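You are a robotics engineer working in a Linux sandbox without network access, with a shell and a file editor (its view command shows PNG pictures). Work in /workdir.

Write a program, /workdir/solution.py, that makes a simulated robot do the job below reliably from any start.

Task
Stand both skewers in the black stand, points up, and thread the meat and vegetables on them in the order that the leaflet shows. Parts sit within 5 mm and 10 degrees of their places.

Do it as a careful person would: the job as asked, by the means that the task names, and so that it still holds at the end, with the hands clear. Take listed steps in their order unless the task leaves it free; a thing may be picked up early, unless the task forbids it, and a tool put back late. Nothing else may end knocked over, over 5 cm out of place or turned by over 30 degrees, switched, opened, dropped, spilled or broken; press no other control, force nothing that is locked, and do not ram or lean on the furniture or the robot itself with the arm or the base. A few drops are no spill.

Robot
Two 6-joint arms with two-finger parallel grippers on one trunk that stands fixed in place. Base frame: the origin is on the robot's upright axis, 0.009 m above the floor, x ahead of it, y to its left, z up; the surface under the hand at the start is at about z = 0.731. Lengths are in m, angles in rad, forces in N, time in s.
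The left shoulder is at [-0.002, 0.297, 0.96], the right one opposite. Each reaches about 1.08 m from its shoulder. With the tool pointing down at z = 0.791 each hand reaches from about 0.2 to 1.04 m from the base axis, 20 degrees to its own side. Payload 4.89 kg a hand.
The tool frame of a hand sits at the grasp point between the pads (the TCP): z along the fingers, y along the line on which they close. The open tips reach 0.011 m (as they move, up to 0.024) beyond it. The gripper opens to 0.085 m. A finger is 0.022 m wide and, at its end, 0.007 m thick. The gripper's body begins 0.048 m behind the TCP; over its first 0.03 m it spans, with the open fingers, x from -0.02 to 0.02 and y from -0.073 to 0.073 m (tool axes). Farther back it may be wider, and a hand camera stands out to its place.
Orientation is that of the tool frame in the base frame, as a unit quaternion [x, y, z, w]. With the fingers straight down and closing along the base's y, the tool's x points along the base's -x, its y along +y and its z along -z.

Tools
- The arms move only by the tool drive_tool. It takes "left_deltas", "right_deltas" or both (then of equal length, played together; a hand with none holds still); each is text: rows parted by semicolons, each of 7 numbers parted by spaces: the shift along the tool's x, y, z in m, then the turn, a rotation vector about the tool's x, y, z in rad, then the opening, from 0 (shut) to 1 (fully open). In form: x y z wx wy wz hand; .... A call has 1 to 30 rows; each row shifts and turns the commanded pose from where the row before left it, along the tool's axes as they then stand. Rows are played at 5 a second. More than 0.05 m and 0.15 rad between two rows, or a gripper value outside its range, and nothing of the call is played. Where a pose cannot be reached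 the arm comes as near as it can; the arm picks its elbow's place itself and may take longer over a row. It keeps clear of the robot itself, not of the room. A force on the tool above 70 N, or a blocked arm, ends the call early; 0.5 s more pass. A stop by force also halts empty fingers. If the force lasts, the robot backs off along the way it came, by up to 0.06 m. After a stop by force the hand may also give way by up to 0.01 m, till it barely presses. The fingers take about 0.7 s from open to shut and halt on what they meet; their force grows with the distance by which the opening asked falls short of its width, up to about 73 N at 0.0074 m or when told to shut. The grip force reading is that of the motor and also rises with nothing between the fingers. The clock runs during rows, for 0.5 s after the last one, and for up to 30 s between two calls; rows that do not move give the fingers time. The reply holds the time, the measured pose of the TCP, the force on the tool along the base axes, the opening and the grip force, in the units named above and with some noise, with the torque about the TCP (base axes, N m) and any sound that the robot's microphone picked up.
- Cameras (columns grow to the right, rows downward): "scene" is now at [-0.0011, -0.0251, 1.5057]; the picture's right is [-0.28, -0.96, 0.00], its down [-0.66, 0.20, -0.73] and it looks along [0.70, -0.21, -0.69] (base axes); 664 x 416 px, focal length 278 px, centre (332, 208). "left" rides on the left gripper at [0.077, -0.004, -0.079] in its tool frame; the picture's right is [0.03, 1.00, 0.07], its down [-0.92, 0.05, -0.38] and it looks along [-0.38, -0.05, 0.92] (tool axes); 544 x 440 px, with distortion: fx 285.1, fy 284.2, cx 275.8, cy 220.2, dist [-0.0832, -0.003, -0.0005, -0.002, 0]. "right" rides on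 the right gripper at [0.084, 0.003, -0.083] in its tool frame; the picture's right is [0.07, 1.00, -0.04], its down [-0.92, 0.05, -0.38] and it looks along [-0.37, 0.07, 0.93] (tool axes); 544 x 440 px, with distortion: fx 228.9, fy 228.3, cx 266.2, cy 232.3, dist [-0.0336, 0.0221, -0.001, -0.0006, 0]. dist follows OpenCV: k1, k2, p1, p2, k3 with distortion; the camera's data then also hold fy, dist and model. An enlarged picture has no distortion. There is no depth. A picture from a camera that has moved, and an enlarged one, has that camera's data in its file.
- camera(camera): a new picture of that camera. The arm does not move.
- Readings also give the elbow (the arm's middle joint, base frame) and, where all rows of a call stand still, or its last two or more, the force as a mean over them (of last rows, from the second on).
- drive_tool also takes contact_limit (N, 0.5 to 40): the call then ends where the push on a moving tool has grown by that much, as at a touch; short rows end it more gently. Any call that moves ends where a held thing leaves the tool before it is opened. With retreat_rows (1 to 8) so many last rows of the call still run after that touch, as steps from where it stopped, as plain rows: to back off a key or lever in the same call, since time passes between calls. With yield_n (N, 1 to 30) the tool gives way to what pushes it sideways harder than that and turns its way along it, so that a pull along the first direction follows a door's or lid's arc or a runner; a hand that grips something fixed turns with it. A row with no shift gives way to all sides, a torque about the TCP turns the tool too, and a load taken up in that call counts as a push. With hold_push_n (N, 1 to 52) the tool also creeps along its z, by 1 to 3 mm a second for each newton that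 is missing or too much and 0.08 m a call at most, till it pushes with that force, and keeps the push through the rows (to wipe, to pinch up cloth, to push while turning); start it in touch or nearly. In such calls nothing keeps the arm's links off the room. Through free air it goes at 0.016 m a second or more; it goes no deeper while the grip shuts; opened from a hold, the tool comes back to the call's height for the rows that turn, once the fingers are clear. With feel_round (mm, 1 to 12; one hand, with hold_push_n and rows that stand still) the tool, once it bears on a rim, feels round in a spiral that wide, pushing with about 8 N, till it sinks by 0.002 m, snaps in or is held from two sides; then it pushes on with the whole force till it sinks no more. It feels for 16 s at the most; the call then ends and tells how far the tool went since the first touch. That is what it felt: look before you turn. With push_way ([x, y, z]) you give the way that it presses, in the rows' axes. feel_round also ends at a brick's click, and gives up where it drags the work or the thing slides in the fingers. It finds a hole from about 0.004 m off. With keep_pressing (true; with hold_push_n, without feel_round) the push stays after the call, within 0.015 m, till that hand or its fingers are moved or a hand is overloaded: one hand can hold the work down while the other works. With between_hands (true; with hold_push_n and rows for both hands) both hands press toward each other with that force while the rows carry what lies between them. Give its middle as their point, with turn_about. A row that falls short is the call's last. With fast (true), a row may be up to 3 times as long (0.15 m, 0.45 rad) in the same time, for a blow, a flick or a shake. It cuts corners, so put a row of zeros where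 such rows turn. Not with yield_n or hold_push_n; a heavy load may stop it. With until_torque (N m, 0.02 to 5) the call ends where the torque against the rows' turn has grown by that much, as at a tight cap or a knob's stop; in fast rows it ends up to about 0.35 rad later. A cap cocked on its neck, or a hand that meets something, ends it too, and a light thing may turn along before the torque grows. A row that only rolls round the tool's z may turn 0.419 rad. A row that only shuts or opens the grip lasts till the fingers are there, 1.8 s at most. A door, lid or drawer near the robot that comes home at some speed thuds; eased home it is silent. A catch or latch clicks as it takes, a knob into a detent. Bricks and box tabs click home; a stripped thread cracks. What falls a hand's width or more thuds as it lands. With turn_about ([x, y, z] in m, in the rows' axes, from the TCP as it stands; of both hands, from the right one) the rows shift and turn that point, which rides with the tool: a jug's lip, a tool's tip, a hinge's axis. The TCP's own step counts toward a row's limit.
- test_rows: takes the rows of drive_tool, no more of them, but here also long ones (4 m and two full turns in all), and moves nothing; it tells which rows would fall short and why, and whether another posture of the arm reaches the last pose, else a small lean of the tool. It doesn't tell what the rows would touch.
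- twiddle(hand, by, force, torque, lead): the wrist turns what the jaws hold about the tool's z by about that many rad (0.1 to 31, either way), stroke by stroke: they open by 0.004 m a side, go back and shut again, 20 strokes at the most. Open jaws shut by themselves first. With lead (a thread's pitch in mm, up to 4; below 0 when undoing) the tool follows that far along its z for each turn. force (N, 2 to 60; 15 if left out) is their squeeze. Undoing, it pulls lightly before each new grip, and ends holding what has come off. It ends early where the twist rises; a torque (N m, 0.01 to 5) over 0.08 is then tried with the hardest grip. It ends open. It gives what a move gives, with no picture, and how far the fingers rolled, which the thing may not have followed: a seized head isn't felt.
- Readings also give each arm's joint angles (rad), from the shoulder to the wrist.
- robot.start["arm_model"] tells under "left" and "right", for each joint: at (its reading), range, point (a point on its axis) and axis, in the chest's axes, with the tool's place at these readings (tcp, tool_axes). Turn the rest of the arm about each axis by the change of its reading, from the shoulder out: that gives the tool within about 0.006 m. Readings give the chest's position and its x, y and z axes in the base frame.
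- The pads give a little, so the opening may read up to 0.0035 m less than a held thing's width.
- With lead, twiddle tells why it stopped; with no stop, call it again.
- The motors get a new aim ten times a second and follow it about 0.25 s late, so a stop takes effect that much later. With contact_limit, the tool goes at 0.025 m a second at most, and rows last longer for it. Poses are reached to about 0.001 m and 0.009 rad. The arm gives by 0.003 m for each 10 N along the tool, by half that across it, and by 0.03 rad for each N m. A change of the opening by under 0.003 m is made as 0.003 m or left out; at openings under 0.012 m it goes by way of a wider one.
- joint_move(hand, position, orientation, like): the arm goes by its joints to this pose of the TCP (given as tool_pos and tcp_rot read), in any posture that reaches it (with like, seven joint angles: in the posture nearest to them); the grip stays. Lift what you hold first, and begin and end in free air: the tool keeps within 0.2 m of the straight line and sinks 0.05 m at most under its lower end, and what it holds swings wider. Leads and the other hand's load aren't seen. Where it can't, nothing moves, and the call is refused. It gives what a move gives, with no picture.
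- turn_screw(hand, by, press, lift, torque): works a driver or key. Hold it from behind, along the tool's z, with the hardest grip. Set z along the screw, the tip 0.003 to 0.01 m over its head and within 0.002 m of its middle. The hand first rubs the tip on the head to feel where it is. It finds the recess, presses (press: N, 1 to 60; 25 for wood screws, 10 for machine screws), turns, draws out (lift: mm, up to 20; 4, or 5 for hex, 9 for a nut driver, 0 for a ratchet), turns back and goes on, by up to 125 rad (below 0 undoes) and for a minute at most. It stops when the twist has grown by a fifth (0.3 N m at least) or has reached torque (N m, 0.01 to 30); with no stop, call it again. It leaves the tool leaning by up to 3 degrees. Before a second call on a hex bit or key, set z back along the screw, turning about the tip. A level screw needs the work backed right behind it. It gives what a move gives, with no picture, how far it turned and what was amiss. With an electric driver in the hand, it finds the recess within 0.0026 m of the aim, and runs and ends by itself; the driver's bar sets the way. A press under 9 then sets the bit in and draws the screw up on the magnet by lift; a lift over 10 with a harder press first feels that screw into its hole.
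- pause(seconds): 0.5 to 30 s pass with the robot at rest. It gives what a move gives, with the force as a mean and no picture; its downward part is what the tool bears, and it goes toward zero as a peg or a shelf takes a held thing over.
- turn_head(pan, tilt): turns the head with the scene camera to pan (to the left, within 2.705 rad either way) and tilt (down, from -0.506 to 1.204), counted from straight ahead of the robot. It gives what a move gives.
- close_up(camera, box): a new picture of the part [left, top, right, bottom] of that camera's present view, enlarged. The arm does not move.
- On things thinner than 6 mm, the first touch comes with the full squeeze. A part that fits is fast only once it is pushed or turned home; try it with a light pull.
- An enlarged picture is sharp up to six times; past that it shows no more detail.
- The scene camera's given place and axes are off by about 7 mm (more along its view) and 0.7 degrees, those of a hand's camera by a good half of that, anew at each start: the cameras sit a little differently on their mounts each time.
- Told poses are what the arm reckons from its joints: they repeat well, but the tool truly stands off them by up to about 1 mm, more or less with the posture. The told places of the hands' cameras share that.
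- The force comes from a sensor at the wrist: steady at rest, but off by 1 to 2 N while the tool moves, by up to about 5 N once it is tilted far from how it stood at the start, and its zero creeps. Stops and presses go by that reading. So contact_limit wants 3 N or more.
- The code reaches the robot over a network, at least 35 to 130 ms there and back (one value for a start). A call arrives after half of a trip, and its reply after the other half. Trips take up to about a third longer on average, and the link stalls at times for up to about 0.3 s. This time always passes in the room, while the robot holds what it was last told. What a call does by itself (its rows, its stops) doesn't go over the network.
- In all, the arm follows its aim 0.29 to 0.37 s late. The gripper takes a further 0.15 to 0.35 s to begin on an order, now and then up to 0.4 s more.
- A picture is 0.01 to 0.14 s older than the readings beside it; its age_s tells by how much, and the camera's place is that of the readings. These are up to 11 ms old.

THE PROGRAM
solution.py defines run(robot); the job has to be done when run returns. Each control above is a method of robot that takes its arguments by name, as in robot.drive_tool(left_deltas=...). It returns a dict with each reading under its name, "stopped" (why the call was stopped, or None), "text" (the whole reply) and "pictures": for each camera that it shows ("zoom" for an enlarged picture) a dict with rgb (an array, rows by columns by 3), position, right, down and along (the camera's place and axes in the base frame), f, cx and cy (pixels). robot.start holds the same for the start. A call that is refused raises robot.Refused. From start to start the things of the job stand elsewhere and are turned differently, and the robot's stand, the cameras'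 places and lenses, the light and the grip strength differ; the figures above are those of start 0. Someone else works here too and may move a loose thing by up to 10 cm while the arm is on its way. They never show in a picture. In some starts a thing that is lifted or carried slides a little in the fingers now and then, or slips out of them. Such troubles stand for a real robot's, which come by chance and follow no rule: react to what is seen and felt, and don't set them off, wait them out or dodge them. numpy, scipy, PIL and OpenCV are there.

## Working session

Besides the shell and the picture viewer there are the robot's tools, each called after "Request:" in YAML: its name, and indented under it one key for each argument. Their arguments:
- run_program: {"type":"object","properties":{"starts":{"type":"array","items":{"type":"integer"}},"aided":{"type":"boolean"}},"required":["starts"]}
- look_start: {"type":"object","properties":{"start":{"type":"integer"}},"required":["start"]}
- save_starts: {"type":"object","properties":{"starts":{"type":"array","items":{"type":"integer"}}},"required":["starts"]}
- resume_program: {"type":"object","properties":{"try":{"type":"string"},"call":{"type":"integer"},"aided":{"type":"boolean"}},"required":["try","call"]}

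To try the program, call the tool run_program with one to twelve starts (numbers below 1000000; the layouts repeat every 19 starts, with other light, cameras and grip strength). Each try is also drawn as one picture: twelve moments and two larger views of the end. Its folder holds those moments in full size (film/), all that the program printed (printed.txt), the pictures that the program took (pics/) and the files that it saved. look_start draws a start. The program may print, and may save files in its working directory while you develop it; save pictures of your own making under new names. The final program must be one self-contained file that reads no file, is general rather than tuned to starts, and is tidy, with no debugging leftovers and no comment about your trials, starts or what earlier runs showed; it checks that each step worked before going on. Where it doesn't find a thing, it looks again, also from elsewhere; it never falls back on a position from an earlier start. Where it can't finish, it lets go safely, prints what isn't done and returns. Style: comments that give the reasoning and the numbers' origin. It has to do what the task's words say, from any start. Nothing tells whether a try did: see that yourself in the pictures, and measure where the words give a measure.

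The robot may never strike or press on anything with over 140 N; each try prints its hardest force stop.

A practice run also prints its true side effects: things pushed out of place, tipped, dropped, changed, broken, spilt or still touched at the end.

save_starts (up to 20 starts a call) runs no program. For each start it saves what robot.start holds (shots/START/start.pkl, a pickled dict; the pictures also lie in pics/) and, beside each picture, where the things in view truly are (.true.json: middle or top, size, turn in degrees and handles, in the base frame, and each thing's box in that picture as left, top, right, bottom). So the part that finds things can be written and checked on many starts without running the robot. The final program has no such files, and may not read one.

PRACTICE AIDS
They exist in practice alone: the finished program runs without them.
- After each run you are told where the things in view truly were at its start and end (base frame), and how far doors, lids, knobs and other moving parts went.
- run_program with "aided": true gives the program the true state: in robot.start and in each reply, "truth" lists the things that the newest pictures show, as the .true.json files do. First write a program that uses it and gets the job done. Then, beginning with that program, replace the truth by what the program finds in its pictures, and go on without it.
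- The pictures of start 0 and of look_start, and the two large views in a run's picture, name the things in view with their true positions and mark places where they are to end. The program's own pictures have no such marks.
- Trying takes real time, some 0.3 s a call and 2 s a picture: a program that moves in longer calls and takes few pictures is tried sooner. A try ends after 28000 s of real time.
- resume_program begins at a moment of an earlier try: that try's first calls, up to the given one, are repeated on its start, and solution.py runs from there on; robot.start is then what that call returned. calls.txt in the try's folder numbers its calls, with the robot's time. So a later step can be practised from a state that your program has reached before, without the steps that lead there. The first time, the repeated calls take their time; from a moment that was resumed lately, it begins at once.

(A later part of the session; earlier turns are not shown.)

```bash
cd /workdir/dev && cp -r parts parts_ctx10 && python build.py final && cat parts/10_geometry.py parts/15_things.py parts/20_robot.py
```

```text
"""Stand two skewers in the stand and thread the meat and vegetables on them, as the leaflet shows.

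The cameras are first set right against each other, since a bore leaves the shaft only about a
millimetre of play. Then each step begins with a look over the whole table, which finds the things
anew and shows whether the step before has worked. A hand's camera measures the next thing from close
by, the hand takes it, and it is measured once more in the fingers before it is put in its place.

Lengths are in m and angles in rad unless marked MM or DEG; places are in the base frame.
The sizes and colours of the things are measured from close pictures of them.
"""
import collections
import contextlib
import functools
import itertools
from dataclasses import dataclass, field

import cv2
import numpy as np
from scipy.spatial.transform import Rotation

MM = 0.001
DEG = np.pi / 180
AHEAD, LEFT, UP = np.eye(3)


# ---------------------------------------------------------------- geometry

def unit(v):
    return v / (np.linalg.norm(v, axis=-1, keepdims=True) + 1e-12)


def rot(vector):
    return Rotation.from_rotvec(vector).as_matrix()


def bearing(v):
    return np.arctan2(v[1], v[0])


def level(angle):
    """The level unit vector with this bearing."""
    return np.array([np.cos(angle), np.sin(angle), 0.0])


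def angle_between(a, b):
    return np.arccos(np.clip(unit(a) @ unit(b), -1, 1))


def off_square(angle):
    """How far an angle is from the nearest multiple of a right angle."""
    return abs((angle + np.pi / 4) % (np.pi / 2) - np.pi / 4)


def turn_onto(a, b):
    """The shortest turn that takes direction a to direction b."""
    return rot(unit(np.cross(a, b)) * angle_between(a, b))


def at_height(point, z):
    return np.array([point[0], point[1], z])


def apart(a, b):
    """Distance as seen from above."""
    return np.linalg.norm(np.asarray(a)[..., :2] - np.asarray(b)[..., :2], axis=-1)


@dataclass(eq=False)
class Pose:
    """A place p with axes m (as columns)."""
    p: np.ndarray
    m: np.ndarray = field(default_factory=lambda: np.eye(3))

    def __call__(self, points):
        return np.asarray(points) @ self.m.T + self.p

    def __matmul__(self, other):
        return Pose(self(other.p), self.m @ other.m)

    def __add__(self, shift):
        return Pose(self.p + shift, self.m)

    @property
    def axis(self):
        return self.m[:, 2]

    def inverse(self):
        return Pose(-self.p @ self.m, self.m.T)


def hand_axes(heading, tilt, roll=np.pi):
    """Fingers tilted from straight down toward a heading; roll pi puts the camera on top."""
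    return rot(UP * heading) @ rot(-LEFT * tilt) @ np.diag([-1.0, 1, -1]) @ rot(UP * roll)


def pose_with(axes, tool_point, place):
    """The tool pose with these axes that has its tool_point at this place."""
    return Pose(place - axes @ tool_point, axes)


class Setback(Exception):
    """A step did not work; looking again and repeating it may."""
# ---------------------------------------------------------------- the things of the job

def lump(width, height, rounding, squareness=2.0):
    """Points on a solid about z (sizes in mm) with rounded rims; squareness 2 makes it round."""
    turn, rim = np.linspace(0, 2 * np.pi, 40, endpoint=False), np.linspace(0, np.pi / 2, 7)
    ring = np.column_stack([np.cos(turn), np.sin(turn), 0 * turn])
    ring /= np.linalg.norm(ring, squareness, axis=1, keepdims=True)
    return MM * np.vstack([ring * (width / 2 - rounding * (1 - np.cos(a)))
                           + side * UP * (height / 2 - rounding * (1 - np.sin(a))) for a in rim for side in (-1, 1)])


# Weights for red, green and blue. Those of a hue sum to zero, so grey in any light gives zero.
REDNESS = np.array([1, -0.5, -0.5])
GREENNESS = np.array([-0.5, 1, -0.5])
YELLOWNESS = np.array([0.8, 0.2, -1])
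DARKNESS = -np.ones(3) / 3


@dataclass(eq=False)
class Kind:
    """A kind of food. Each piece is alike above and below, with a 7 mm bore along its z."""
    name: str
    shape: np.ndarray
    girth: float          # the opening at which the pads first feel it, across its flats
    tint: np.ndarray      # scaled so that the skin stands out from the table by about 1
    hue: tuple            # range of the skin's hue in degrees, red being 0
    saturation: tuple     # range of its chroma over the sum of red, green and blue
    square: bool = False

    @property
    def height(self):
        return np.ptp(self.shape[:, 2])

    @property
    def radius(self):
        return apart(self.shape, UP).max()


ONION = Kind("onion", lump(37.8, 16, 2), 38.3 * MM, REDNESS / 0.17, (-46, -3), (0.03, 0.22))
LAMB = Kind("lamb", lump(32.4, 28, 5, 4.1), 32.5 * MM, REDNESS / 0.3, (-14, 15), (0.17, 0.33), square=True)
PEPPER = Kind("pepper", lump(31.3, 20, 2.7, 2.6), 31.5 * MM, GREENNESS / 0.2, (68, 120), (0.1, 0.35), square=True)
TOMATO = Kind("tomato", lump(39.8, 32, 14.5), 36.2 * MM, REDNESS / 0.6, (-16, 24), (0.37, 1))
AUBERGINE = Kind("aubergine", lump(45.3, 26, 1.7), 45.5 * MM, DARKNESS / 0.7 + YELLOWNESS / 0.3, (-180, 180), (0, 0.13))
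KOFTE = Kind("kofte", lump(41.5, 24, 9), 39.8 * MM, REDNESS / 0.3, (1, 26), (0.12, 0.27))
KINDS = (ONION, LAMB, PEPPER, TOMATO, AUBERGINE, KOFTE)

# The leaflet's order from the guard up: the lamb shish on the left, the aubergine kebab on the right.
RECIPES = ((ONION, LAMB, PEPPER, LAMB, TOMATO), (AUBERGINE, KOFTE, AUBERGINE, KOFTE, TOMATO))


class Plate:
    """A flat thing with rounded corners (sizes in mm), its long side along y, its origin on the table."""

    def __init__(self, length, width, corner, low, high, tint):
        self.corner, self.top, self.tint = corner * MM, high * MM, tint
        self.core = MM * np.array([width / 2 - corner, length / 2 - corner])
        arc = np.array([self.corner * level(angle) + [*self.core, 0] for angle in np.linspace(0, np.pi / 2, 10)])
        self.shape = np.vstack([arc * [x, y, 0] + UP * z * MM for x in (-1, 1) for y in (-1, 1) for z in (low, high)])


STAND = Plate(220, 110, 41, 3, 14, DARKNESS / 0.6)
REST = Plate(175, 100, 1, 0, 6, YELLOWNESS / 0.4)
LARGE_BOARD = Plate(268.5, 178.5, 1, 9, 10, -DARKNESS / 0.4)
SMALL_BOARD = Plate(198.5, 178.5, 1, 9, 10, -DARKNESS / 0.4)

# A skewer's z runs toward its point, from the shoulder on which it seats. Parts: from, to, radius.
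TANG, HANDLE, GUARD, SHAFT = MM * np.array([[-26, 0, 4], [0, 32, 7.5], [32, 35, 16.5], [35, 198, 2.25]])
SKEWER_ON_REST = 27 * MM
BETWEEN_NOTCHES = MM * np.array([[9, 56, 27], [-9, 56, 27]])  # in the rest's frame; the notches are at x = 30 and -30
SIDES = (0, 1)  # left and right
SOCKETS = MM * np.array([[0, 55, 36], [0, -55, 36]])  # their mouths in the stand's frame

WITHIN_REACH = ((0.5, 1.12), (-1.0, 0.6))  # x and y of the table that a tilted hand can work on
# ---------------------------------------------------------------- cameras and arms

def camera_pose(picture):
    axes = np.column_stack([picture["right"], picture["down"], picture["along"]])
    return Pose(np.array(picture["position"], float), axes)


class View:
    """An enlarged picture. These have no distortion, so a pinhole model is exact."""

    def __init__(self, camera, picture):
        self.camera = camera
        self.rgb = np.ascontiguousarray(picture["rgb"], np.uint8)
        self.told = camera_pose(picture)
        self.f = picture["f"]
        # The camera's data count from the picture's corner, arrays from a pixel's middle.
        self.centre = np.array([picture["cx"], picture["cy"]]) - 0.5

    @property
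    def pose(self):
        return self.told @ self.camera.error

    def pixels(self, points):
        local = self.pose.inverse()(points)
        return local[..., :2] / np.maximum(local[..., 2:], 0.01) * self.f + self.centre

    def rays(self, pixels):
        xy = (np.asarray(pixels, float) - self.centre) / self.f
        return unit(np.concatenate([xy, np.ones_like(xy[..., :1])], -1)) @ self.pose.m.T

    def on_level(self, pixels, z):
        eye, rays = self.pose.p, self.rays(pixels)
        return eye + rays * (z - eye[2]) / rays[..., 2:]

    def scale(self, point):
        """Pixels per metre at this point."""
        return self.f / max(self.pose.inverse()(point)[2], 0.01)

    def shows(self, pixels, margin=0):
        size = np.array(self.rgb.shape[1::-1])
        return ((pixels >= margin) & (pixels < size - 1 - margin)).all(-1)

    def colours(self):
        """The picture divided by its commonest near-grey, so that the table is about (1, 1, 1)."""
        rgb = cv2.GaussianBlur(self.rgb.astype(np.float32), (0, 0), 0.7)
        some = rgb[::4, ::4].reshape(-1, 3)
        light = some.mean(1)
        grey = (np.ptp(some, axis=1) < 0.36 * light) & (light > 0.55 * np.percentile(light, 75)) & (some.max(1) < 250)
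        if grey.sum() < 200:
            return rgb / max(np.median(light), 1)
        return rgb / (np.median(some[grey] / light[grey, None], 0) * np.median(light[grey]))

    def sight(self, tint):
        """This view, and an image that tells how much of a tint each pixel has."""
        return self, self.colours @ np.float32(tint)


class Camera:
    def __init__(self, robot, name, arm=None):
        self.robot, self.name, self.arm = robot, name, arm
        picture = robot.start["pictures"][name]
        self.size = np.array(picture["rgb"].shape[1::-1], float)
        self.f, self.centre = picture["f"], np.array([picture["cx"], picture["cy"]])
        self.mount = self.carrier().inverse() @ camera_pose(picture)
        self.error = Pose(np.zeros(3))

    def carrier(self):
        return self.arm.pose if self.arm else Pose(np.zeros(3))

    def look(self, point, radius):
        """A picture enlarged so far that it just holds a ball of this radius."""
        local = (self.carrier() @ self.mount @ self.error).inverse()(point)
        depth = max(local[2], 0.01)
        half_rows = self.f * radius * np.linalg.norm(local) / depth ** 2
        half = self.size * np.clip(half_rows / self.size[1], 1 / 12, 1 / 2)  # sharp up to 6 times
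        middle = np.clip(local[:2] / depth * self.f + self.centre, half, self.size - half)
        box = [float(v) for v in (*(middle - half), *(middle + half))]
        view = View(self, self.robot.close_up(camera=self.name, box=box)["pictures"]["zoom"])
        if not self.arm:
            self.mount = view.told  # the head may have turned
        return view


class Arm:
    # Link lengths, from the joint axes in robot.start["arm_model"].
    SIDESTEP, UPPER, FORE, CRANK, HAND = 0.134, 0.425, 0.392, 0.100, 0.242
    FULLY_OPEN = 0.085
    TOUCH = 0.4  # N; the least grip force that stands out from the reading's noise

    def __init__(self, robot, name):
        self.robot, self.name = robot, name
        self.side = 1 if name == "left" else -1
        self.model = robot.start["arm_model"][name]
        self.base = np.add(robot.start["chest position"], self.model["point"][0])
        self.ranges = np.array(self.model["range"])
        self.read(robot.start)
        self.aim, self.opening = self.pose, self.width
        self.strength = None  # the grip force of the shut jaws, once it is measured
        self.camera = Camera(robot, name, self)

    def read(self, reply):
        def get(key):
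            return np.array(reply[f"{self.name}_{key}"], float)
        self.pose = Pose(get("tool_pos"), Rotation.from_quat(get("tcp_rot")).as_matrix())
        self.force, self.angles = get("contact_force"), get("joint angles")
        self.width, self.squeeze = float(get("gripper_width")), float(get("grip_force"))

    def inward(self, pose):
        """The level way back along the arm's plane. Going that way leaves the wrist's roll as it is."""
        wrist = pose.p - self.HAND * pose.axis
        sidestep = np.arcsin(min(self.SIDESTEP / apart(wrist, self.base), 1))
        return -level(bearing(wrist - self.base) + self.side * sidestep)

    def posture(self, pose):
        """Joint angles (elbow up, wrist unflipped) and the wrist's links; None if out of reach."""
        z, out = pose.axis, -self.inward(pose)
        wrist = pose.p - self.HAND * z
        if apart(wrist, self.base) < 0.2:
            return None
        across = np.cross(UP, out)
        crank = unit(np.cross(z, across))
        bend = wrist - self.CRANK * crank
        far, high = (bend - self.base) @ out, (bend - self.base)[2]
        cosine = (far ** 2 + high ** 2 - self.UPPER ** 2 - self.FORE ** 2) / (2 * self.UPPER * self.FORE)
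        if abs(cosine) > 0.97:  # a nearly straight elbow follows rows badly
            return None
        elbow = np.arccos(cosine)
        shoulder = np.arctan2(far, high) - np.arctan2(self.FORE * np.sin(elbow), self.UPPER + self.FORE * cosine)
        roll = np.arctan2(np.cross(crank, pose.m[:, 0]) @ z, -crank @ pose.m[:, 0])
        angles = np.array([-self.side * bearing(out), shoulder, 0.0, elbow,
                           shoulder + elbow + np.arctan2(crank[2], crank @ out),
                           np.arccos(-self.side * z @ across), self.side * roll])
        margin = np.minimum(angles - self.ranges[:, 0], self.ranges[:, 1] - angles)
        if np.delete(margin, 2).min() < 0.03:  # the third reading is a fixed joint
            return None
        forearm_end = self.base + far * out + high * UP
        forearm = np.sin(shoulder + elbow) * out + np.cos(shoulder + elbow) * UP
        return angles, [wrist, bend, forearm_end, forearm_end - 0.2 * forearm]

    def reaches(self, *poses):
        """Whether all these poses can be had in turn without the wrist unwinding."""
        postures = [self.posture(pose) for pose in poses]
        return all(postures) and np.ptp([angles[6] for angles, _ in postures]) < 2

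    def above(self, pose, z):
        """The pose raised to this height, and drawn in as far as the arm's reach asks up there."""
        top = Pose(at_height(pose.p, z), pose.m)
        return next(filter(self.posture, (top + far * self.inward(top) for far in np.arange(0, 0.21, 0.04))), top)

    def angles_at(self, pose):
        posture = self.posture(pose)
        if not posture:
            raise Setback(f"a place is out of the {self.name} arm's reach")
        return posture[0]

    def on_the_way(self, pose, share):
        """The pose at this share of the straight line to another, turned as the joints would turn it."""
        changes = self.angles + share * (self.angles_at(pose) - self.angles) - self.model["at"]
        turn = functools.reduce(np.matmul, rot(changes[:, None] * self.model["axis"]))
        return Pose(self.aim.p + share * (pose.p - self.aim.p), turn @ np.transpose(self.model["tool_axes"]))

    def swing(self, pose, splits=3):
        """Go by the joints; both ends have to be in free air."""
        try:
            reply = self.robot.joint_move(hand=self.name, position=pose.p.tolist(), like=self.angles_at(pose).tolist(),
                                          orientation=Rotation.from_matrix(pose.m).as_quat().tolist())
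        except self.robot.Refused as refusal:
            log('refused', splits, refusal)  #dbg
            if not splits:
                raise Setback(f"a move was refused: {refusal}") from None
            # A wide turn of the wrist would let the tool sink too far, half of it does not.
            self.swing(self.on_the_way(pose, 0.5), splits - 1)
            self.swing(pose, splits - 1)
            return
        self.read(reply)
        self.aim = self.pose if reply["stopped"] else pose
        if reply["stopped"]:
            raise Setback(reply["stopped"])

    def carry(self, pose):
        """As swing, but at 0.12 m a second where rows can do it, so that a load that slips is not flung away."""
        turning = np.abs(self.angles_at(pose) - self.angles).sum()
        count = int(max(np.linalg.norm(pose.p - self.aim.p) / 0.025, turning / 0.12)) + 1
        path = [self.on_the_way(pose, i / count) for i in range(1, count)] + [pose]
        if not all(map(self.reaches, [self.aim] + path, path)):
            log('! carried by swing')  #dbg
            return self.swing(pose)
        stopped = self.follow(path)
        if stopped:
            raise Setback(stopped)

    def follow(self, path, **guards):
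        """Go through these poses, one in each row; tells why it stopped early."""
        steps = [before.inverse() @ after for before, after in zip([self.aim] + path, path)]
        grip = np.clip(self.opening / self.FULLY_OPEN, 0, 1)
        rows = [" ".join(f"{v:.6f}" for v in (*step.p, *Rotation.from_matrix(step.m).as_rotvec(), grip))
                for step in steps]
        for first in range(0, len(rows), 30):
            reply = self.robot.drive_tool(**{f"{self.name}_deltas": ";".join(rows[first:first + 30])}, **guards)
            self.read(reply)
            if reply["stopped"] or "out of reach" in reply["text"]:
                self.aim = self.pose  # after a stop, rows count from where the tool stands
                return reply["stopped"] or f"a place is out of the {self.name} arm's reach"
        self.aim = path[-1]
        return None

    def drive(self, pose, step=0.04, rest=0, **guards):
        """Go straight in rows of at most this step, then stand for some; tells why it stopped early."""
        shift = pose.p - self.aim.p
        turn = Rotation.from_matrix(self.aim.m.T @ pose.m).as_rotvec()
        count = int(np.ceil(max(np.linalg.norm(shift) / step, np.linalg.norm(turn) / 0.12, 1)))
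        path = [Pose(self.aim.p + shift * i / count, self.aim.m @ rot(turn * i / count)) for i in range(1, count)]
        return self.follow(path + [pose] * (1 + rest), **guards)

    def move(self, pose, **how):
        """Drive where nothing should be in the way."""
        stopped = self.drive(pose, **how)
        if stopped:
            raise Setback(stopped)

    def jaws(self, opening, rest=4):
        self.opening = opening
        return self.drive(self.aim, rest=rest)  # the gripper may begin 0.75 s late

    def feel(self):
        """The grip force and the opening at rest. In touch one reading is off by 0.3 N, so they are means."""
        readings = []
        while len(readings) < 2 or len(readings) < 5 and np.mean(readings, 0)[0] > 0.15:
            self.read(self.robot.pause(seconds=0.5))
            readings.append((self.squeeze, self.width))
        log('  feel', [r[0] for r in readings])  #dbg
        return np.mean(readings, 0)

    def lower(self, pose, step=2 * MM, force=3.5):
        """Go on till the hand is there or touches (the sensor drifts by 3 N); tells how far short it ended."""
        self.drive(pose, step=step, contact_limit=force)
        return np.linalg.norm(self.aim.p - pose.p)

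    def pinch(self, width, firmer=0):
        """Close on soft food by feel, till it pushes back enough or, if too soft for that, gives by half a millimetre.

        A millimetre under its width the jaws press with 20 N and crush it. Short of that their force
        grows to about a twentieth of their strength, so half of this is safe; it is some five times
        a piece's weight. As the jaws take no step under 3 mm, each try begins from farther out. They
        stop up to 0.7 mm short, and differently each time, so after a touch the same opening is asked again.
        """
        opening, skin = width + 1.3 * MM, 0.0
        wanted = (1 + 0.15 * firmer) * (self.TOUCH + self.strength / 36)
        while opening > width - 4 * MM:
            self.jaws(opening, rest=0)
            squeeze, gap = self.feel()
            log('  pinch', (opening - width) / MM, (gap - width) / MM, squeeze)  #dbg
            touches = squeeze > self.TOUCH
            skin = max(skin, gap) if touches or skin else 0.0
            if touches and (squeeze > wanted or skin - gap > (0.55 + 0.3 * firmer) * MM):
                log('pinched', (opening - width) / MM, (gap - width) / MM, squeeze, (skin - gap) / MM)  #dbg
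                return
            if touches:
                opening, wanted = opening - 0.03 * firmer * MM, wanted * (0.985 if firmer else 0.92)
            else:
                opening -= 0.12 * MM
            self.jaws(width + 8 * MM, rest=0)
        raise Setback("the fingers closed on nothing")
```

```bash
cd /workdir/dev && cat parts/70_plan.py parts/78_held.py
```

```text
# ---------------------------------------------------------------- choosing how to hold things

# At this tilt a skewer passes in front of the hand's camera, and the wrist stays 40 mm over the table.
FOOD_TILT = 49 * DEG
# At 45 degrees to a skewer, the hand is as steep when that stands as when it lies. The others are for tight places.
SLANTS = DEG * np.array([45, 20, 0, -20])
PAD_CORNER = MM * np.array([-9, 0, 21])     # 2.5 mm inside the pads' lowest corner at that tilt
PAD_MIDDLE = MM * np.array([-3, 0, 15])     # a shaft through here runs across the whole pad
CAMERA_EDGE = MM * np.array([97, 0, -82])   # where the camera's housing comes nearest to a skewer
SHAFT_GRIP = GUARD[1] + 24 * MM             # the pads just clear the guard
TRAVEL = 0.34                               # over the table: the skewers' points, a piece, and 0.05 of sinking
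SKEWER_TRAVEL = TRAVEL + 0.06               # a held skewer hangs so much lower than a piece
TIGHT, ROOMY = 1.5 * MM, 8 * MM


@dataclass(eq=False)
class Visit:
    """A pose of the hand among the things, reached straight down from a gate above them."""
    arm: Arm
    pose: Pose
    gate: Pose
    opening: float
    cost: float

    @property
    def winding(self):
        """Which way the wrist is wound. With the camera on top it is near one of its two stops."""
        return round(self.arm.angles_at(self.pose)[6] / np.pi)


def cheapest(visits):
    return min(filter(None, visits), key=lambda visit: visit.cost, default=None)


def visit(table, arm, pose, opening, blocks, cost=0.0, height=TRAVEL):
    """The visit to this pose, dearer where it is tight or far; None if it cannot be made."""
    if not arm.posture(pose):
        return None
    room = table.room(arm, pose, opening, blocks)
    if room < TIGHT:
        return None
    gate = arm.above(pose, table.z + height)
    # The pose has to stay in reach when a last look shifts it a little.
    spare = [Pose(pose.p - 5 * MM * arm.inward(pose), rot(UP * turn * DEG) @ pose.m) for turn in (-2, 2)]
    slope = [Pose(p, pose.m) for p in np.linspace(pose.p, gate.p, 12)] if apart(gate.p, pose.p) else []
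    if not arm.reaches(gate, pose, *spare, *slope) or any(table.room(arm, at, opening, blocks) < TIGHT for at in slope):
        return None
    stretch = 5 * max(0.9 - arm.angles_at(gate)[3], 0) + 50 * apart(gate.p, pose.p)
    return Visit(arm, pose, gate, opening, cost + max(ROOMY - room, 0) / MM + stretch + 8 * table.failures_like(pose))


def width_between_pads(piece, axes):
    shape = piece.kind.shape
    return piece.kind.girth + np.ptp(piece.pose(shape) @ axes[:, 1]) - np.ptp(shape[:, 0])


def downward(axes):
    """Down, as nearly as the plane of the pads allows."""
    return unit(np.cross(np.cross(UP, axes[:, 1]), axes[:, 1]))


def holds_on_piece(table, arm, piece, tilt):
    """Visits that put the pads on a piece's sides, the hand at this tilt against its bore."""
    kind, blocks = piece.kind, table.blocks(but=piece)
    for flip, degrees in itertools.product((0, np.pi), range(0, 360, 10)):
        frame = piece.pose.m @ rot(AHEAD * flip)
        axes = frame @ hand_axes(degrees * DEG, tilt)
        if axes[2, 2] > -0.6 or abs(axes[2, 1]) > 0.45:  # the hand, or one finger, would be too low
            continue
        # Taken across its corners a piece may turn and come loose, the more so the farther they stand out.
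        askew = 5 * off_square(degrees * DEG) * (kind.radius - kind.shape[:, 0].max()) / MM + 12 * abs(axes[2, 1])
        sideways = 1.5 * (1 - unit(piece.pose.p - arm.base) @ axes[:, 2])
        # The pads' lower corner goes 5 mm over the piece's foot, but no deeper than keeps its middle on them.
        down = -frame[:, 2] if frame[2, 2] > 0.7 else downward(axes)
        depth = min((kind.shape @ (down @ frame)).max() - 5 * MM, 11 * MM)
        corner = PAD_CORNER * [np.clip(-2 * down @ axes[:, 0], -1, 1), 1, 1]
        for higher, play in itertools.product((0, 4 * MM, 9 * MM), (14 * MM, 8 * MM)):
            pose = pose_with(axes, corner, piece.pose.p + (depth - higher) * down)
            cost = askew + sideways + 20 * higher / kind.height + (14 * MM - play) / (4 * MM)
            found = visit(table, arm, pose, width_between_pads(piece, axes) + play, blocks, cost)
            yield found
            if not arm.posture(pose) or found and found.cost < cost + 1.5:
                break


def upright_grip(tool, piece):
    """A piece's pose in the tool's frame, its z taken as the end of the bore that is nearer the camera."""
    grip = tool.inverse() @ piece
    return grip if grip.axis @ CAMERA_EDGE > 0 else Pose(grip.p, grip.m @ rot(AHEAD * np.pi))


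def righting(grip):
    """The hand's axes that make the held thing stand upright, with the fingers heading straight ahead."""
    return rot(-UP * bearing(grip.m[2])) @ grip.m.T


def way_onto_skewer(table, hold, side, kind, grip):
    """The visit that sets a piece from this hold on its seat; grip is the piece's pose in the tool's frame."""
    axes, blocks = righting(grip), table.blocks(but=side)
    corner, camera = (np.array([PAD_CORNER, CAMERA_EDGE]) - grip.p) @ axes.T
    # Where the pads stand out under the piece, it is let go a little higher and slides home.
    place = table.seat(side) + UP * max(kind.height / 2, 4 * MM - corner[2])
    if camera[0] > -2 * SHAFT[2] and place[2] + camera[2] < table.point(side)[2] + 0.03:
        return None
    normal = bearing(table.plates[STAND].m[:, 0])
    ways = [visit(table, hold.arm, pose_with(rot(UP * (normal + degrees * DEG)) @ axes, grip.p, place),
                  kind.girth + 14 * MM, blocks, abs(degrees) / 15) for degrees in range(-80, 81, 5)]
    for way in filter(None, ways):
        way.cost += 5 * abs(way.winding - hold.winding)  # a lightly held piece creeps while the wrist rolls it over
        if kind.square:  # the leaflet shows it square to the stand
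            way.cost += max(off_square(bearing(way.pose.m @ grip.m[:, 0]) - normal) / DEG - 2, 0)
    return cheapest(ways)


def best_hold(table, arms, piece, side):
    """The best hold from which a piece can go straight onto this skewer."""
    best, least = None, np.inf
    holds = [hold for arm in arms for hold in holds_on_piece(table, arm, piece, FOOD_TILT) if hold]
    for hold in sorted(holds, key=lambda hold: hold.cost):
        way = hold.cost < least and way_onto_skewer(table, hold, side, piece.kind, upright_grip(hold.pose, piece.pose))
        if way and hold.cost + way.cost < least:
            best, least = hold, hold.cost + way.cost
    return best


def detour(table, arms, piece, side):
    """The two visits that take a piece anyhow and set it down on a board so that best_hold finds a way."""
    holds = [cheapest(holds_on_piece(table, arm, piece, tilt))
             for arm in arms for tilt in (0, FOOD_TILT / 2, FOOD_TILT, np.pi / 2, np.pi - FOOD_TILT)]
    kind, pose, blocks = piece.kind, piece.pose, table.blocks(but=piece)
    laid = turn_onto(pose.axis, UP) @ pose.m if pose.axis[2] > 0.7 else pose.m
    for spot, degrees in itertools.product(table.free_spots()[:10], sorted(range(-180, 180, 30), key=abs)):
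        axes = rot(UP * degrees * DEG) @ laid
        there = Pose(spot - UP * (kind.shape @ axes[2]).min(), axes)
        ways = {visit(table, hold.arm, there @ pose.inverse() @ hold.pose, hold.opening, blocks, hold.cost): hold
                for hold in holds if hold}
        way = cheapest(ways)
        onward = way and best_hold(table, arms, Piece(kind, there, piece.score), side)
        if onward and table.room(onward.arm, onward.pose, onward.opening, blocks) > 3 * TIGHT:
            return ways[way], way
    raise Setback(f"the {kind.name} cannot be taken")


def hold_on_skewer(table, arm, skewer, slant):
    """The visit that takes a lying skewer by its shaft, the fingers slanting toward the handle by this angle.

    Off its rest the shaft lies low, and is taken nearer the pads' corner.
    """
    axes, blocks = hand_axes(bearing(-skewer.axis), slant - np.arcsin(skewer.axis[2]) / 2), table.blocks(but=skewer)
    points = np.linspace(PAD_MIDDLE, PAD_CORNER, 3) * [np.sign(slant), 1, 1]
    return cheapest(visit(table, arm, pose_with(axes, point, skewer(UP * (SHAFT_GRIP + along * MM))), 24 * MM,
                          blocks, 3 * shallow + along / 3, SKEWER_TRAVEL)
                    for shallow, point in enumerate(points) for along in range(0, 61, 15))


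def way_into_socket(table, arm, side, grip):
    """The visit that seats a held skewer. The hand comes from the side, so the head sees the other way across."""
    axes, blocks, socket = righting(grip), table.blocks(but=side), table.socket(side)
    turns = {degrees: rot(UP * (bearing(socket) - arm.side * degrees * DEG)) for degrees in range(35, 100, 5)}
    return cheapest(visit(table, arm, pose_with(turn @ axes, grip.p, socket), 34 * MM, blocks,
                          abs(degrees - 80) / 10, SKEWER_TRAVEL) for degrees, turn in turns.items())


def way_for_skewer(table, arm, side, grip):
    """Into the socket or, where the hand would come too low for that, back onto the rest to be taken anew."""
    way = way_into_socket(table, arm, side, grip) if -grip.axis[2] > np.sin(np.mean(SLANTS[:2])) else None
    if way or REST not in table.plates:
        return way
    rest = table.plates[REST]
    place = max(rest(BETWEEN_NOTCHES), key=lambda place: min(apart(place, other.p) for other in table.skewers))
    axes = rest.m @ rot(-UP * np.pi / 2) @ rot(LEFT * np.pi / 2) @ righting(grip)
    return visit(table, arm, pose_with(axes, grip.p, place), 20 * MM, table.blocks(), 20, SKEWER_TRAVEL)
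# ---------------------------------------------------------------- things in the hand

HELD = 0.3  # a held piece's outline fits better than this, empty fingers give half of it


class HeldSkewer:
    """A skewer between the pads; hold is the visit that took it, grip its pose in the tool's frame."""

    def __init__(self, hold, pose):
        self.hold, self.arm, self.grip = hold, hold.arm, hold.arm.pose.inverse() @ pose

    def in_hand(self):
        return abs(self.arm.width - 2 * SHAFT[2]) < 2 * MM


class HeldPiece:
    """A piece between the pads. Slides are measured against a first picture, so that errors of seeing cancel."""

    def __init__(self, hold, kind, pose):
        self.hold, self.arm, self.kind = hold, hold.arm, kind
        self.grip = self.first_grip = upright_grip(self.arm.pose, pose)
        self.grip.p[1] = 0  # the pads have pushed it into the middle
        self.last_seen = None
        self.first_sight = self.sight()
        if not self.first_sight or apart(self.grip.inverse()(self.first_sight[0]), UP) > 4 * MM:
            raise Setback(f"the {kind.name} is not well between the fingers")

    def sight(self):
        """Its middle and the way of its bore as they look, in the tool's frame; None if it is not there."""
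        kind, tool = self.kind, self.arm.pose
        held = tool @ self.grip
        view = self.arm.camera.look(held.p, 0.04)
        sights, forward = [facing_sight(view, kind, held)], unit(np.cross(tool.m[:, 1], view.pose.p - held.p))
        pose, fit = best_fit(kind.shape, [held + slide * MM * forward for slide in (0, -4, 4, -8, 8)],
                             sights, (1, 1, 1, 0, 0, kind.square), 4 * MM)
        if self.last_seen:  # a sheen blurs its size, so it keeps its distance unless another fits clearly better
            level_pose, level_fit = fit_outline(kind.shape, tool @ self.last_seen, sights, SLIDE, 4 * MM)
            if level_fit > max(fit - 0.15, HELD):
                pose, fit = level_pose, level_fit
        keep('sight', view=view, tool=tool, grip=self.grip, kind=kind.name, pose=pose, fit=fit)  #dbg
        log('  sight', fit, held.inverse()(pose.p) / MM)  #dbg
        seen = tool.inverse() @ pose
        if fit < HELD or np.linalg.norm(seen.p - self.first_grip.p) > 20 * MM:
            return None
        self.last_seen = seen
        return seen.p, find_bore(view, kind, pose)[0] @ tool.m

    def in_hand(self):
        return self.arm.feel()[0] > self.arm.TOUCH or bool(self.sight())

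    def has_slid(self):
        """Measure the grip anew; tells whether it has changed by more than the measuring errs."""
        sight, old = self.sight(), self.grip
        if not sight:
            raise Setback(f"the {self.kind.name} has slipped from the fingers")
        # Flat pads let it slide only in their plane, and tip only about the line on which they close.
        shift = (sight[0] - self.first_sight[0]) * [1, 0, 1]
        line = unit((self.arm.camera.mount.p - sight[0]) * [1, 0, 1])
        if abs(shift @ line) < 6 * MM:  # its distance is judged from its size, and no better than this
            shift -= (shift @ line) * line
        tip = np.arcsin(np.cross(self.first_sight[1], sight[1])[1])
        self.grip = Pose(self.first_grip.p + shift, rot(LEFT * tip * (abs(tip) > 12 * DEG)) @ self.first_grip.m)
        log('in hand', old.inverse()(self.grip.p) / MM, tip / DEG, self.arm.squeeze, truth=(self.kind.name, self.arm.pose(self.grip.p)))  #dbg
        return np.linalg.norm(self.grip.p - old.p) > 4.5 * MM or angle_between(self.grip.axis, old.axis) > 12 * DEG
```

```bash
cd /workdir/dev && cat parts/80_cook.py
```

```text
# ---------------------------------------------------------------- doing the job

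TRIES = 10  # for each skewer and each piece


class Cook(Lookout):
    def __init__(self, robot):
        super().__init__(robot)
        self.troubles = (Setback, robot.Refused)
        self.last_trouble = None
        self.slips = collections.Counter()  # how often each kind did not come up with the fingers

    # ---- taking, carrying and letting go

    def close_in(self, hold, tolerance):
        """Bring the open fingers down around a thing; they may end short by this much."""
        if hold.arm.lower(hold.pose, 3 * MM) > tolerance:
            self.table.failed.append(hold.pose)
            raise Setback("the fingers met something on their way down")

    @staticmethod
    def placing(arm, held, place):
        """The aim that makes a thing, now at the pose held, stand upright at this place."""
        return pose_with(turn_onto(held.axis, UP) @ arm.aim.m, arm.aim.inverse()(held.p), place)

    @staticmethod
    def let_go(way):
        """Open, draw the fingers back from the shaft, and rise to the gate."""
        arm = way.arm
        arm.jaws(way.opening)
        back = -15 * MM * arm.aim.axis
        arm.move(arm.aim + back, step=8 * MM)
        arm.move(Pose(way.gate.p + back, arm.aim.m))

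    def set_down(self, way):
        self.rise(way.arm, way.gate.p[2] - self.table.z)
        way.arm.carry(way.gate)
        way.arm.move(way.pose + 0.04 * UP, step=0.015)
        way.arm.lower(way.pose)
        self.let_go(way)

    def deliver(self, load, step):
        """Do a step with what the hand holds, several times if need be; failing that, put the thing back."""
        arm = load.arm
        for tries_left in (3, 2, 1, 0):
            try:
                return step()
            except self.troubles as trouble:
                log('! retry', trouble)  #dbg
                with contextlib.suppress(Setback):
                    self.rise(arm, load.hold.gate.p[2] - self.table.z)
                if not load.in_hand():
                    raise
                if not tries_left:
                    self.set_down(load.hold)
                    raise

    # ---- skewers

    def stand_skewer(self, side):
        table, plans = self.table, {}
        for skewer, arm, slant in itertools.product(table.skewers, self.arms, SLANTS):
            hold = hold_on_skewer(table, arm, skewer, slant)
            way = hold and way_for_skewer(table, arm, side, hold.pose.inverse() @ skewer)
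            if way:  # one that has fallen comes first, while no other stands in the way
                hold.cost += way.cost + 50 * table.by_the_rest(skewer.p) - 100 * table.hope(None, skewer.p)
                plans[hold] = skewer, slant
        if not plans:
            table.tried += [(None, skewer.p) for skewer in table.skewers]
            raise Setback("no skewer can be taken")
        hold = cheapest(plans)
        table.tried.append((None, plans[hold][0].p))
        log('plan', hold.arm.name, hold.cost, plans[hold][1] / DEG, plans[hold][0].p)  #dbg
        load = self.take_skewer(hold, *plans[hold])
        self.deliver(load, lambda: self.insert(load, side))

    def take_skewer(self, hold, skewer, slant):
        """Measure a skewer from the side and from above, and pick it up."""
        arm = hold.arm
        across = unit(np.cross(skewer.axis, UP))
        across *= np.sign(across @ (arm.base - skewer.p))
        nearer, farther = (arm.above(hold.gate + aside * across, self.table.z + TRAVEL) for aside in (0.22, -0.22))
        arm.swing(nearer if arm.posture(nearer) else farther)
        arm.jaws(hold.opening)
        views = [arm.camera.look(skewer(UP * 0.06), 0.11)]
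        arm.swing(hold.gate)
        arm.move(hold.pose + 0.07 * UP, rest=1)
        views.append(arm.camera.look(skewer(UP * 0.04), 0.085))
        keep('take_skewer', views=views, skewer=skewer)  #dbg
        skewer = skewer_in_planes(skewer, [skewer_plane(view, skewer, 0.12) for view in views])
        skewer, contrast = slide_to_handle(views[1], skewer, 15 * MM)
        log('skewer', contrast, skewer.axis, truth=('steel', skewer(UP * 0.086)))  #dbg
        hold = hold_on_skewer(self.table, arm, skewer, slant)
        if contrast < 0.3 or not hold or not arm.reaches(arm.aim, hold.pose):
            raise Setback("the skewer is not where it was")
        arm.move(hold.pose + 25 * MM * UP)
        self.close_in(hold, 4 * MM)
        arm.jaws(0)
        log('shut', arm.width, arm.squeeze, arm.force)  #dbg
        load = HeldSkewer(hold, skewer)
        if not load.in_hand():
            self.table.failed.append(hold.pose)
            raise Setback("the fingers did not get the shaft")
        arm.move(arm.aim + 0.04 * UP, step=0.01)
        return load

    def insert(self, load, side):
        table, arm = self.table, load.arm
        way = way_for_skewer(table, arm, side, load.grip)
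        if not way:
            raise Setback("the socket is out of reach")
        if (way.pose @ load.grip).axis[2] < 0.5:
            log('! skewer back onto the rest')  #dbg
            return self.set_down(way)
        self.rise(arm, SKEWER_TRAVEL)
        arm.carry(way.gate)
        arm.move(way.pose + UP * (18 * MM - TANG[0]), rest=2)
        if not load.in_hand():
            raise Setback("the skewer has slipped from the fingers")
        self.check_stand(arm)
        # The pads keep the shaft in the hand's middle plane; the head sees where it is in that plane.
        # It sees the stand in the same picture, which tells by how much it errs.
        stand, socket = table.plates[STAND], table.socket(side)
        view = self.head.look(stand.p + 0.1 * UP, 0.15)
        seen = fit_outline(STAND.shape, stand, [view.sight(STAND.tint)], SLIDE_AND_SPIN, 8 * MM)[0]
        error = seen(SOCKETS[side]) - socket
        keep('insert', view=view, guess=arm.pose @ load.grip, error=error, stand=stand, side=side, tool=arm.pose)  #dbg
        eye, normal = skewer_plane(view, arm.pose @ load.grip + error, 0.19)
        held = skewer_in_planes(arm.pose @ load.grip, [(arm.pose.p, arm.pose.m[:, 1]), (eye - error, normal)])
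        held = slide_to_handle(view, held, 15 * MM)[0]
        log('held', (held.p - arm.pose(load.grip.p)) / MM, held.axis, truth=('steel', held(UP * 0.086)))  #dbg
        load.grip = arm.pose.inverse() @ held
        if angle_between(held.axis, UP) > 4 * DEG:
            raise Setback("the skewer has turned in the fingers")
        seated = self.placing(arm, held, socket)
        # The socket's chamfer is 2 mm wide, and 10 N make the arm give by about that much.
        for aside in pattern(1.5 * MM, 3.5 * MM):
            arm.move(seated + aside + UP * (10 * MM - TANG[0]), rest=1)
            arm.lower(seated + aside + -10 * MM * UP, force=10)
            log('inserted', (arm.pose.p - seated.p) / MM, arm.force)  #dbg
            if arm.pose.p[2] - seated.p[2] < -TANG[0] / 2:
                return self.let_go(way)
        raise Setback("the skewer did not go into its socket")

    # ---- food

    def thread_next(self, side):
        table = self.table
        kind = RECIPES[side][len(table.stacks[side])]
        guess = max((piece for piece in table.pieces if piece.kind is kind), default=None,
                    key=lambda piece: piece.score * table.hope(kind, piece.pose.p))
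        if not guess:
            raise Setback(f"no {kind.name} is in sight")
        table.tried.append((kind, guess.pose.p))
        piece = self.inspect(guess)
        hold = best_hold(table, self.arms, piece, side)
        if hold:
            load = self.take_piece(hold, piece)
            self.deliver(load, lambda: self.thread(load, side))
            table.stacks[side].append(kind)
        else:
            hold, way = detour(table, self.arms, piece, side)
            log('! detour', kind.name, hold.cost, way.pose.p)  #dbg
            self.deliver(self.take_piece(hold, piece), lambda: self.set_down(way))

    def inspect(self, guess):
        """Measure a piece from close by, and make sure that no other kind fits it better."""
        kind, place = guess.kind, guess.pose.p
        views = list(self.views_from_above(place, 0.06))
        if not views:
            raise Setback(f"the {kind.name} is out of reach")
        piece = max((measure_piece(views, other, place) for other in KINDS), key=lambda piece: piece.score)
        keep('inspect', views=views, guess=guess, piece=piece)  #dbg
        log('inspect', kind.name, guess.score, piece.kind.name, piece.score, piece.pose.axis, truth=(kind.name, piece.pose.p))  #dbg
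        if piece.kind is not kind or piece.score < LIKELY:
            self.table.tried += [(kind, place)] * 4
            raise Setback(f"no {kind.name} is where one seemed to be")
        return self.table.settled(piece)

    def take_piece(self, hold, piece):
        arm, kind = hold.arm, piece.kind
        self.park(but=arm)
        arm.swing(hold.gate)
        arm.opening = hold.opening
        arm.move(hold.pose + 0.05 * UP, rest=1)
        view = arm.camera.look(piece.pose.p, 0.045)
        pose, fit = fit_outline(kind.shape, piece.pose, [close_sight(view, kind, piece.pose.p)], SLIDE, 6 * MM)
        keep('last', view=view, piece=piece, pose=pose, fit=fit)  #dbg
        log('last look', arm.name, hold.cost, bearing(hold.pose.axis) / DEG, fit, (pose.p - piece.pose.p) / MM, truth=(kind.name, pose.p))  #dbg
        if fit < 0.35:
            raise Setback(f"the {kind.name} is not where it was")
        hold.pose += pose.p - piece.pose.p
        arm.move(hold.pose + -0.04 * downward(hold.pose.m))
        self.close_in(hold, kind.height / 5)
        # One slip may be chance; after more, this kind is held a little more firmly.
        arm.pinch(width_between_pads(piece, hold.pose.m), np.clip(self.slips[kind] - 1, 0, 3))
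        load = HeldPiece(hold, kind, pose)
        with contextlib.suppress(Setback):
            arm.move(arm.aim + 0.04 * UP, step=0.01, rest=2)
            if not load.has_slid():
                self.table.forget(pose.p)
                return load
        self.slips[kind] += 1
        if load.in_hand():
            arm.lower(hold.pose)
        raise Setback(f"the {kind.name} did not come up with the fingers")

    def thread(self, load, side):
        table, arm, kind = self.table, load.arm, load.kind
        self.rise(arm)
        way = way_onto_skewer(table, load.hold, side, kind, load.grip)
        if not way:
            raise Setback(f"the {kind.name} cannot reach its seat as it is held")
        height = way.pose(load.grip.p)[2]
        to_point = table.point(side)[2] + kind.height / 2 - height
        aside = way.gate + 0.19 * arm.inward(way.gate)  # from here the piece does not hide the stand
        arm.carry(aside)
        arm.move(aside)
        self.check_stand(arm)
        place = at_height(table.socket(side), height)
        arm.carry(way.gate)
        arm.move(pose_with(way.pose.m, load.grip.p, place + UP * (to_point + 20 * MM)), step=0.01, rest=2)
        if load.has_slid():
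            raise Setback(f"the {kind.name} has slid in the fingers")
        seated = self.placing(arm, arm.pose @ load.grip, place)
        arm.move(seated + UP * (to_point + 7 * MM), step=0.01, rest=1)
        # The grip is too light for a miss to be felt: the point would push the piece up between the pads.
        if arm.lower(seated + UP * (to_point - 10 * MM)) > 0 or load.has_slid():
            raise Setback(f"the point missed the {kind.name}'s bore")
        arm.lower(seated + UP * (to_point - kind.height))
        arm.lower(seated + 7 * MM * UP, 5 * MM)
        arm.lower(seated, MM)
        log('seated', (arm.pose.p - seated.p) / MM, arm.force, arm.squeeze)  #dbg
        self.let_go(way)

    # ---- the whole job

    def steps_left(self):
        """For each unfinished skewer its next layer (-1 is to stand it up) and its side, in the leaflet's order."""
        stacks = self.table.stacks
        steps = [(len(stacks[side]) if side in stacks else -1, side) for side in SIDES]
        return sorted((layer, side) for layer, side in steps if layer < len(RECIPES[side]))

    def attempt(self, step, *arguments):
        """Tells whether the step went well. If not, the fingers let go of whatever they still touch."""
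        try:
            step(*arguments)
            return True
        except self.troubles as trouble:
            log('! SETBACK', step.__name__, arguments, trouble)  #dbg
            self.last_trouble = trouble
            for arm in self.arms:
                arm.jaws(min(max(arm.opening, arm.width + 8 * MM), arm.FULLY_OPEN))
            return False

    def work(self):
        if not any(self.attempt(self.get_ready) for _ in range(3)):
            return
        tries = collections.Counter()

        def next_step():
            return next((step for step in self.steps_left() if tries[step] < TRIES), None)

        while any(self.attempt(self.survey, again or tries[next_step()] > 1) for again in range(3)) and next_step():
            layer, side = next_step()
            tries[layer, side] += 1
            self.attempt(self.stand_skewer if layer < 0 else self.thread_next, side)


def run(robot):
    cook = Cook(robot)
    cook.work()
    for layer, side in cook.steps_left():
        state = "is not in the stand and lacks" if layer < 0 else "lacks"
        lacking = ", ".join(kind.name for kind in RECIPES[side][max(layer, 0):])
        print(f"Not done: the {('left', 'right')[side]} skewer {state} {lacking}.")
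    if cook.steps_left():
        print(f"The last trouble: {cook.last_trouble}.")
    cook.attempt(cook.park)
```

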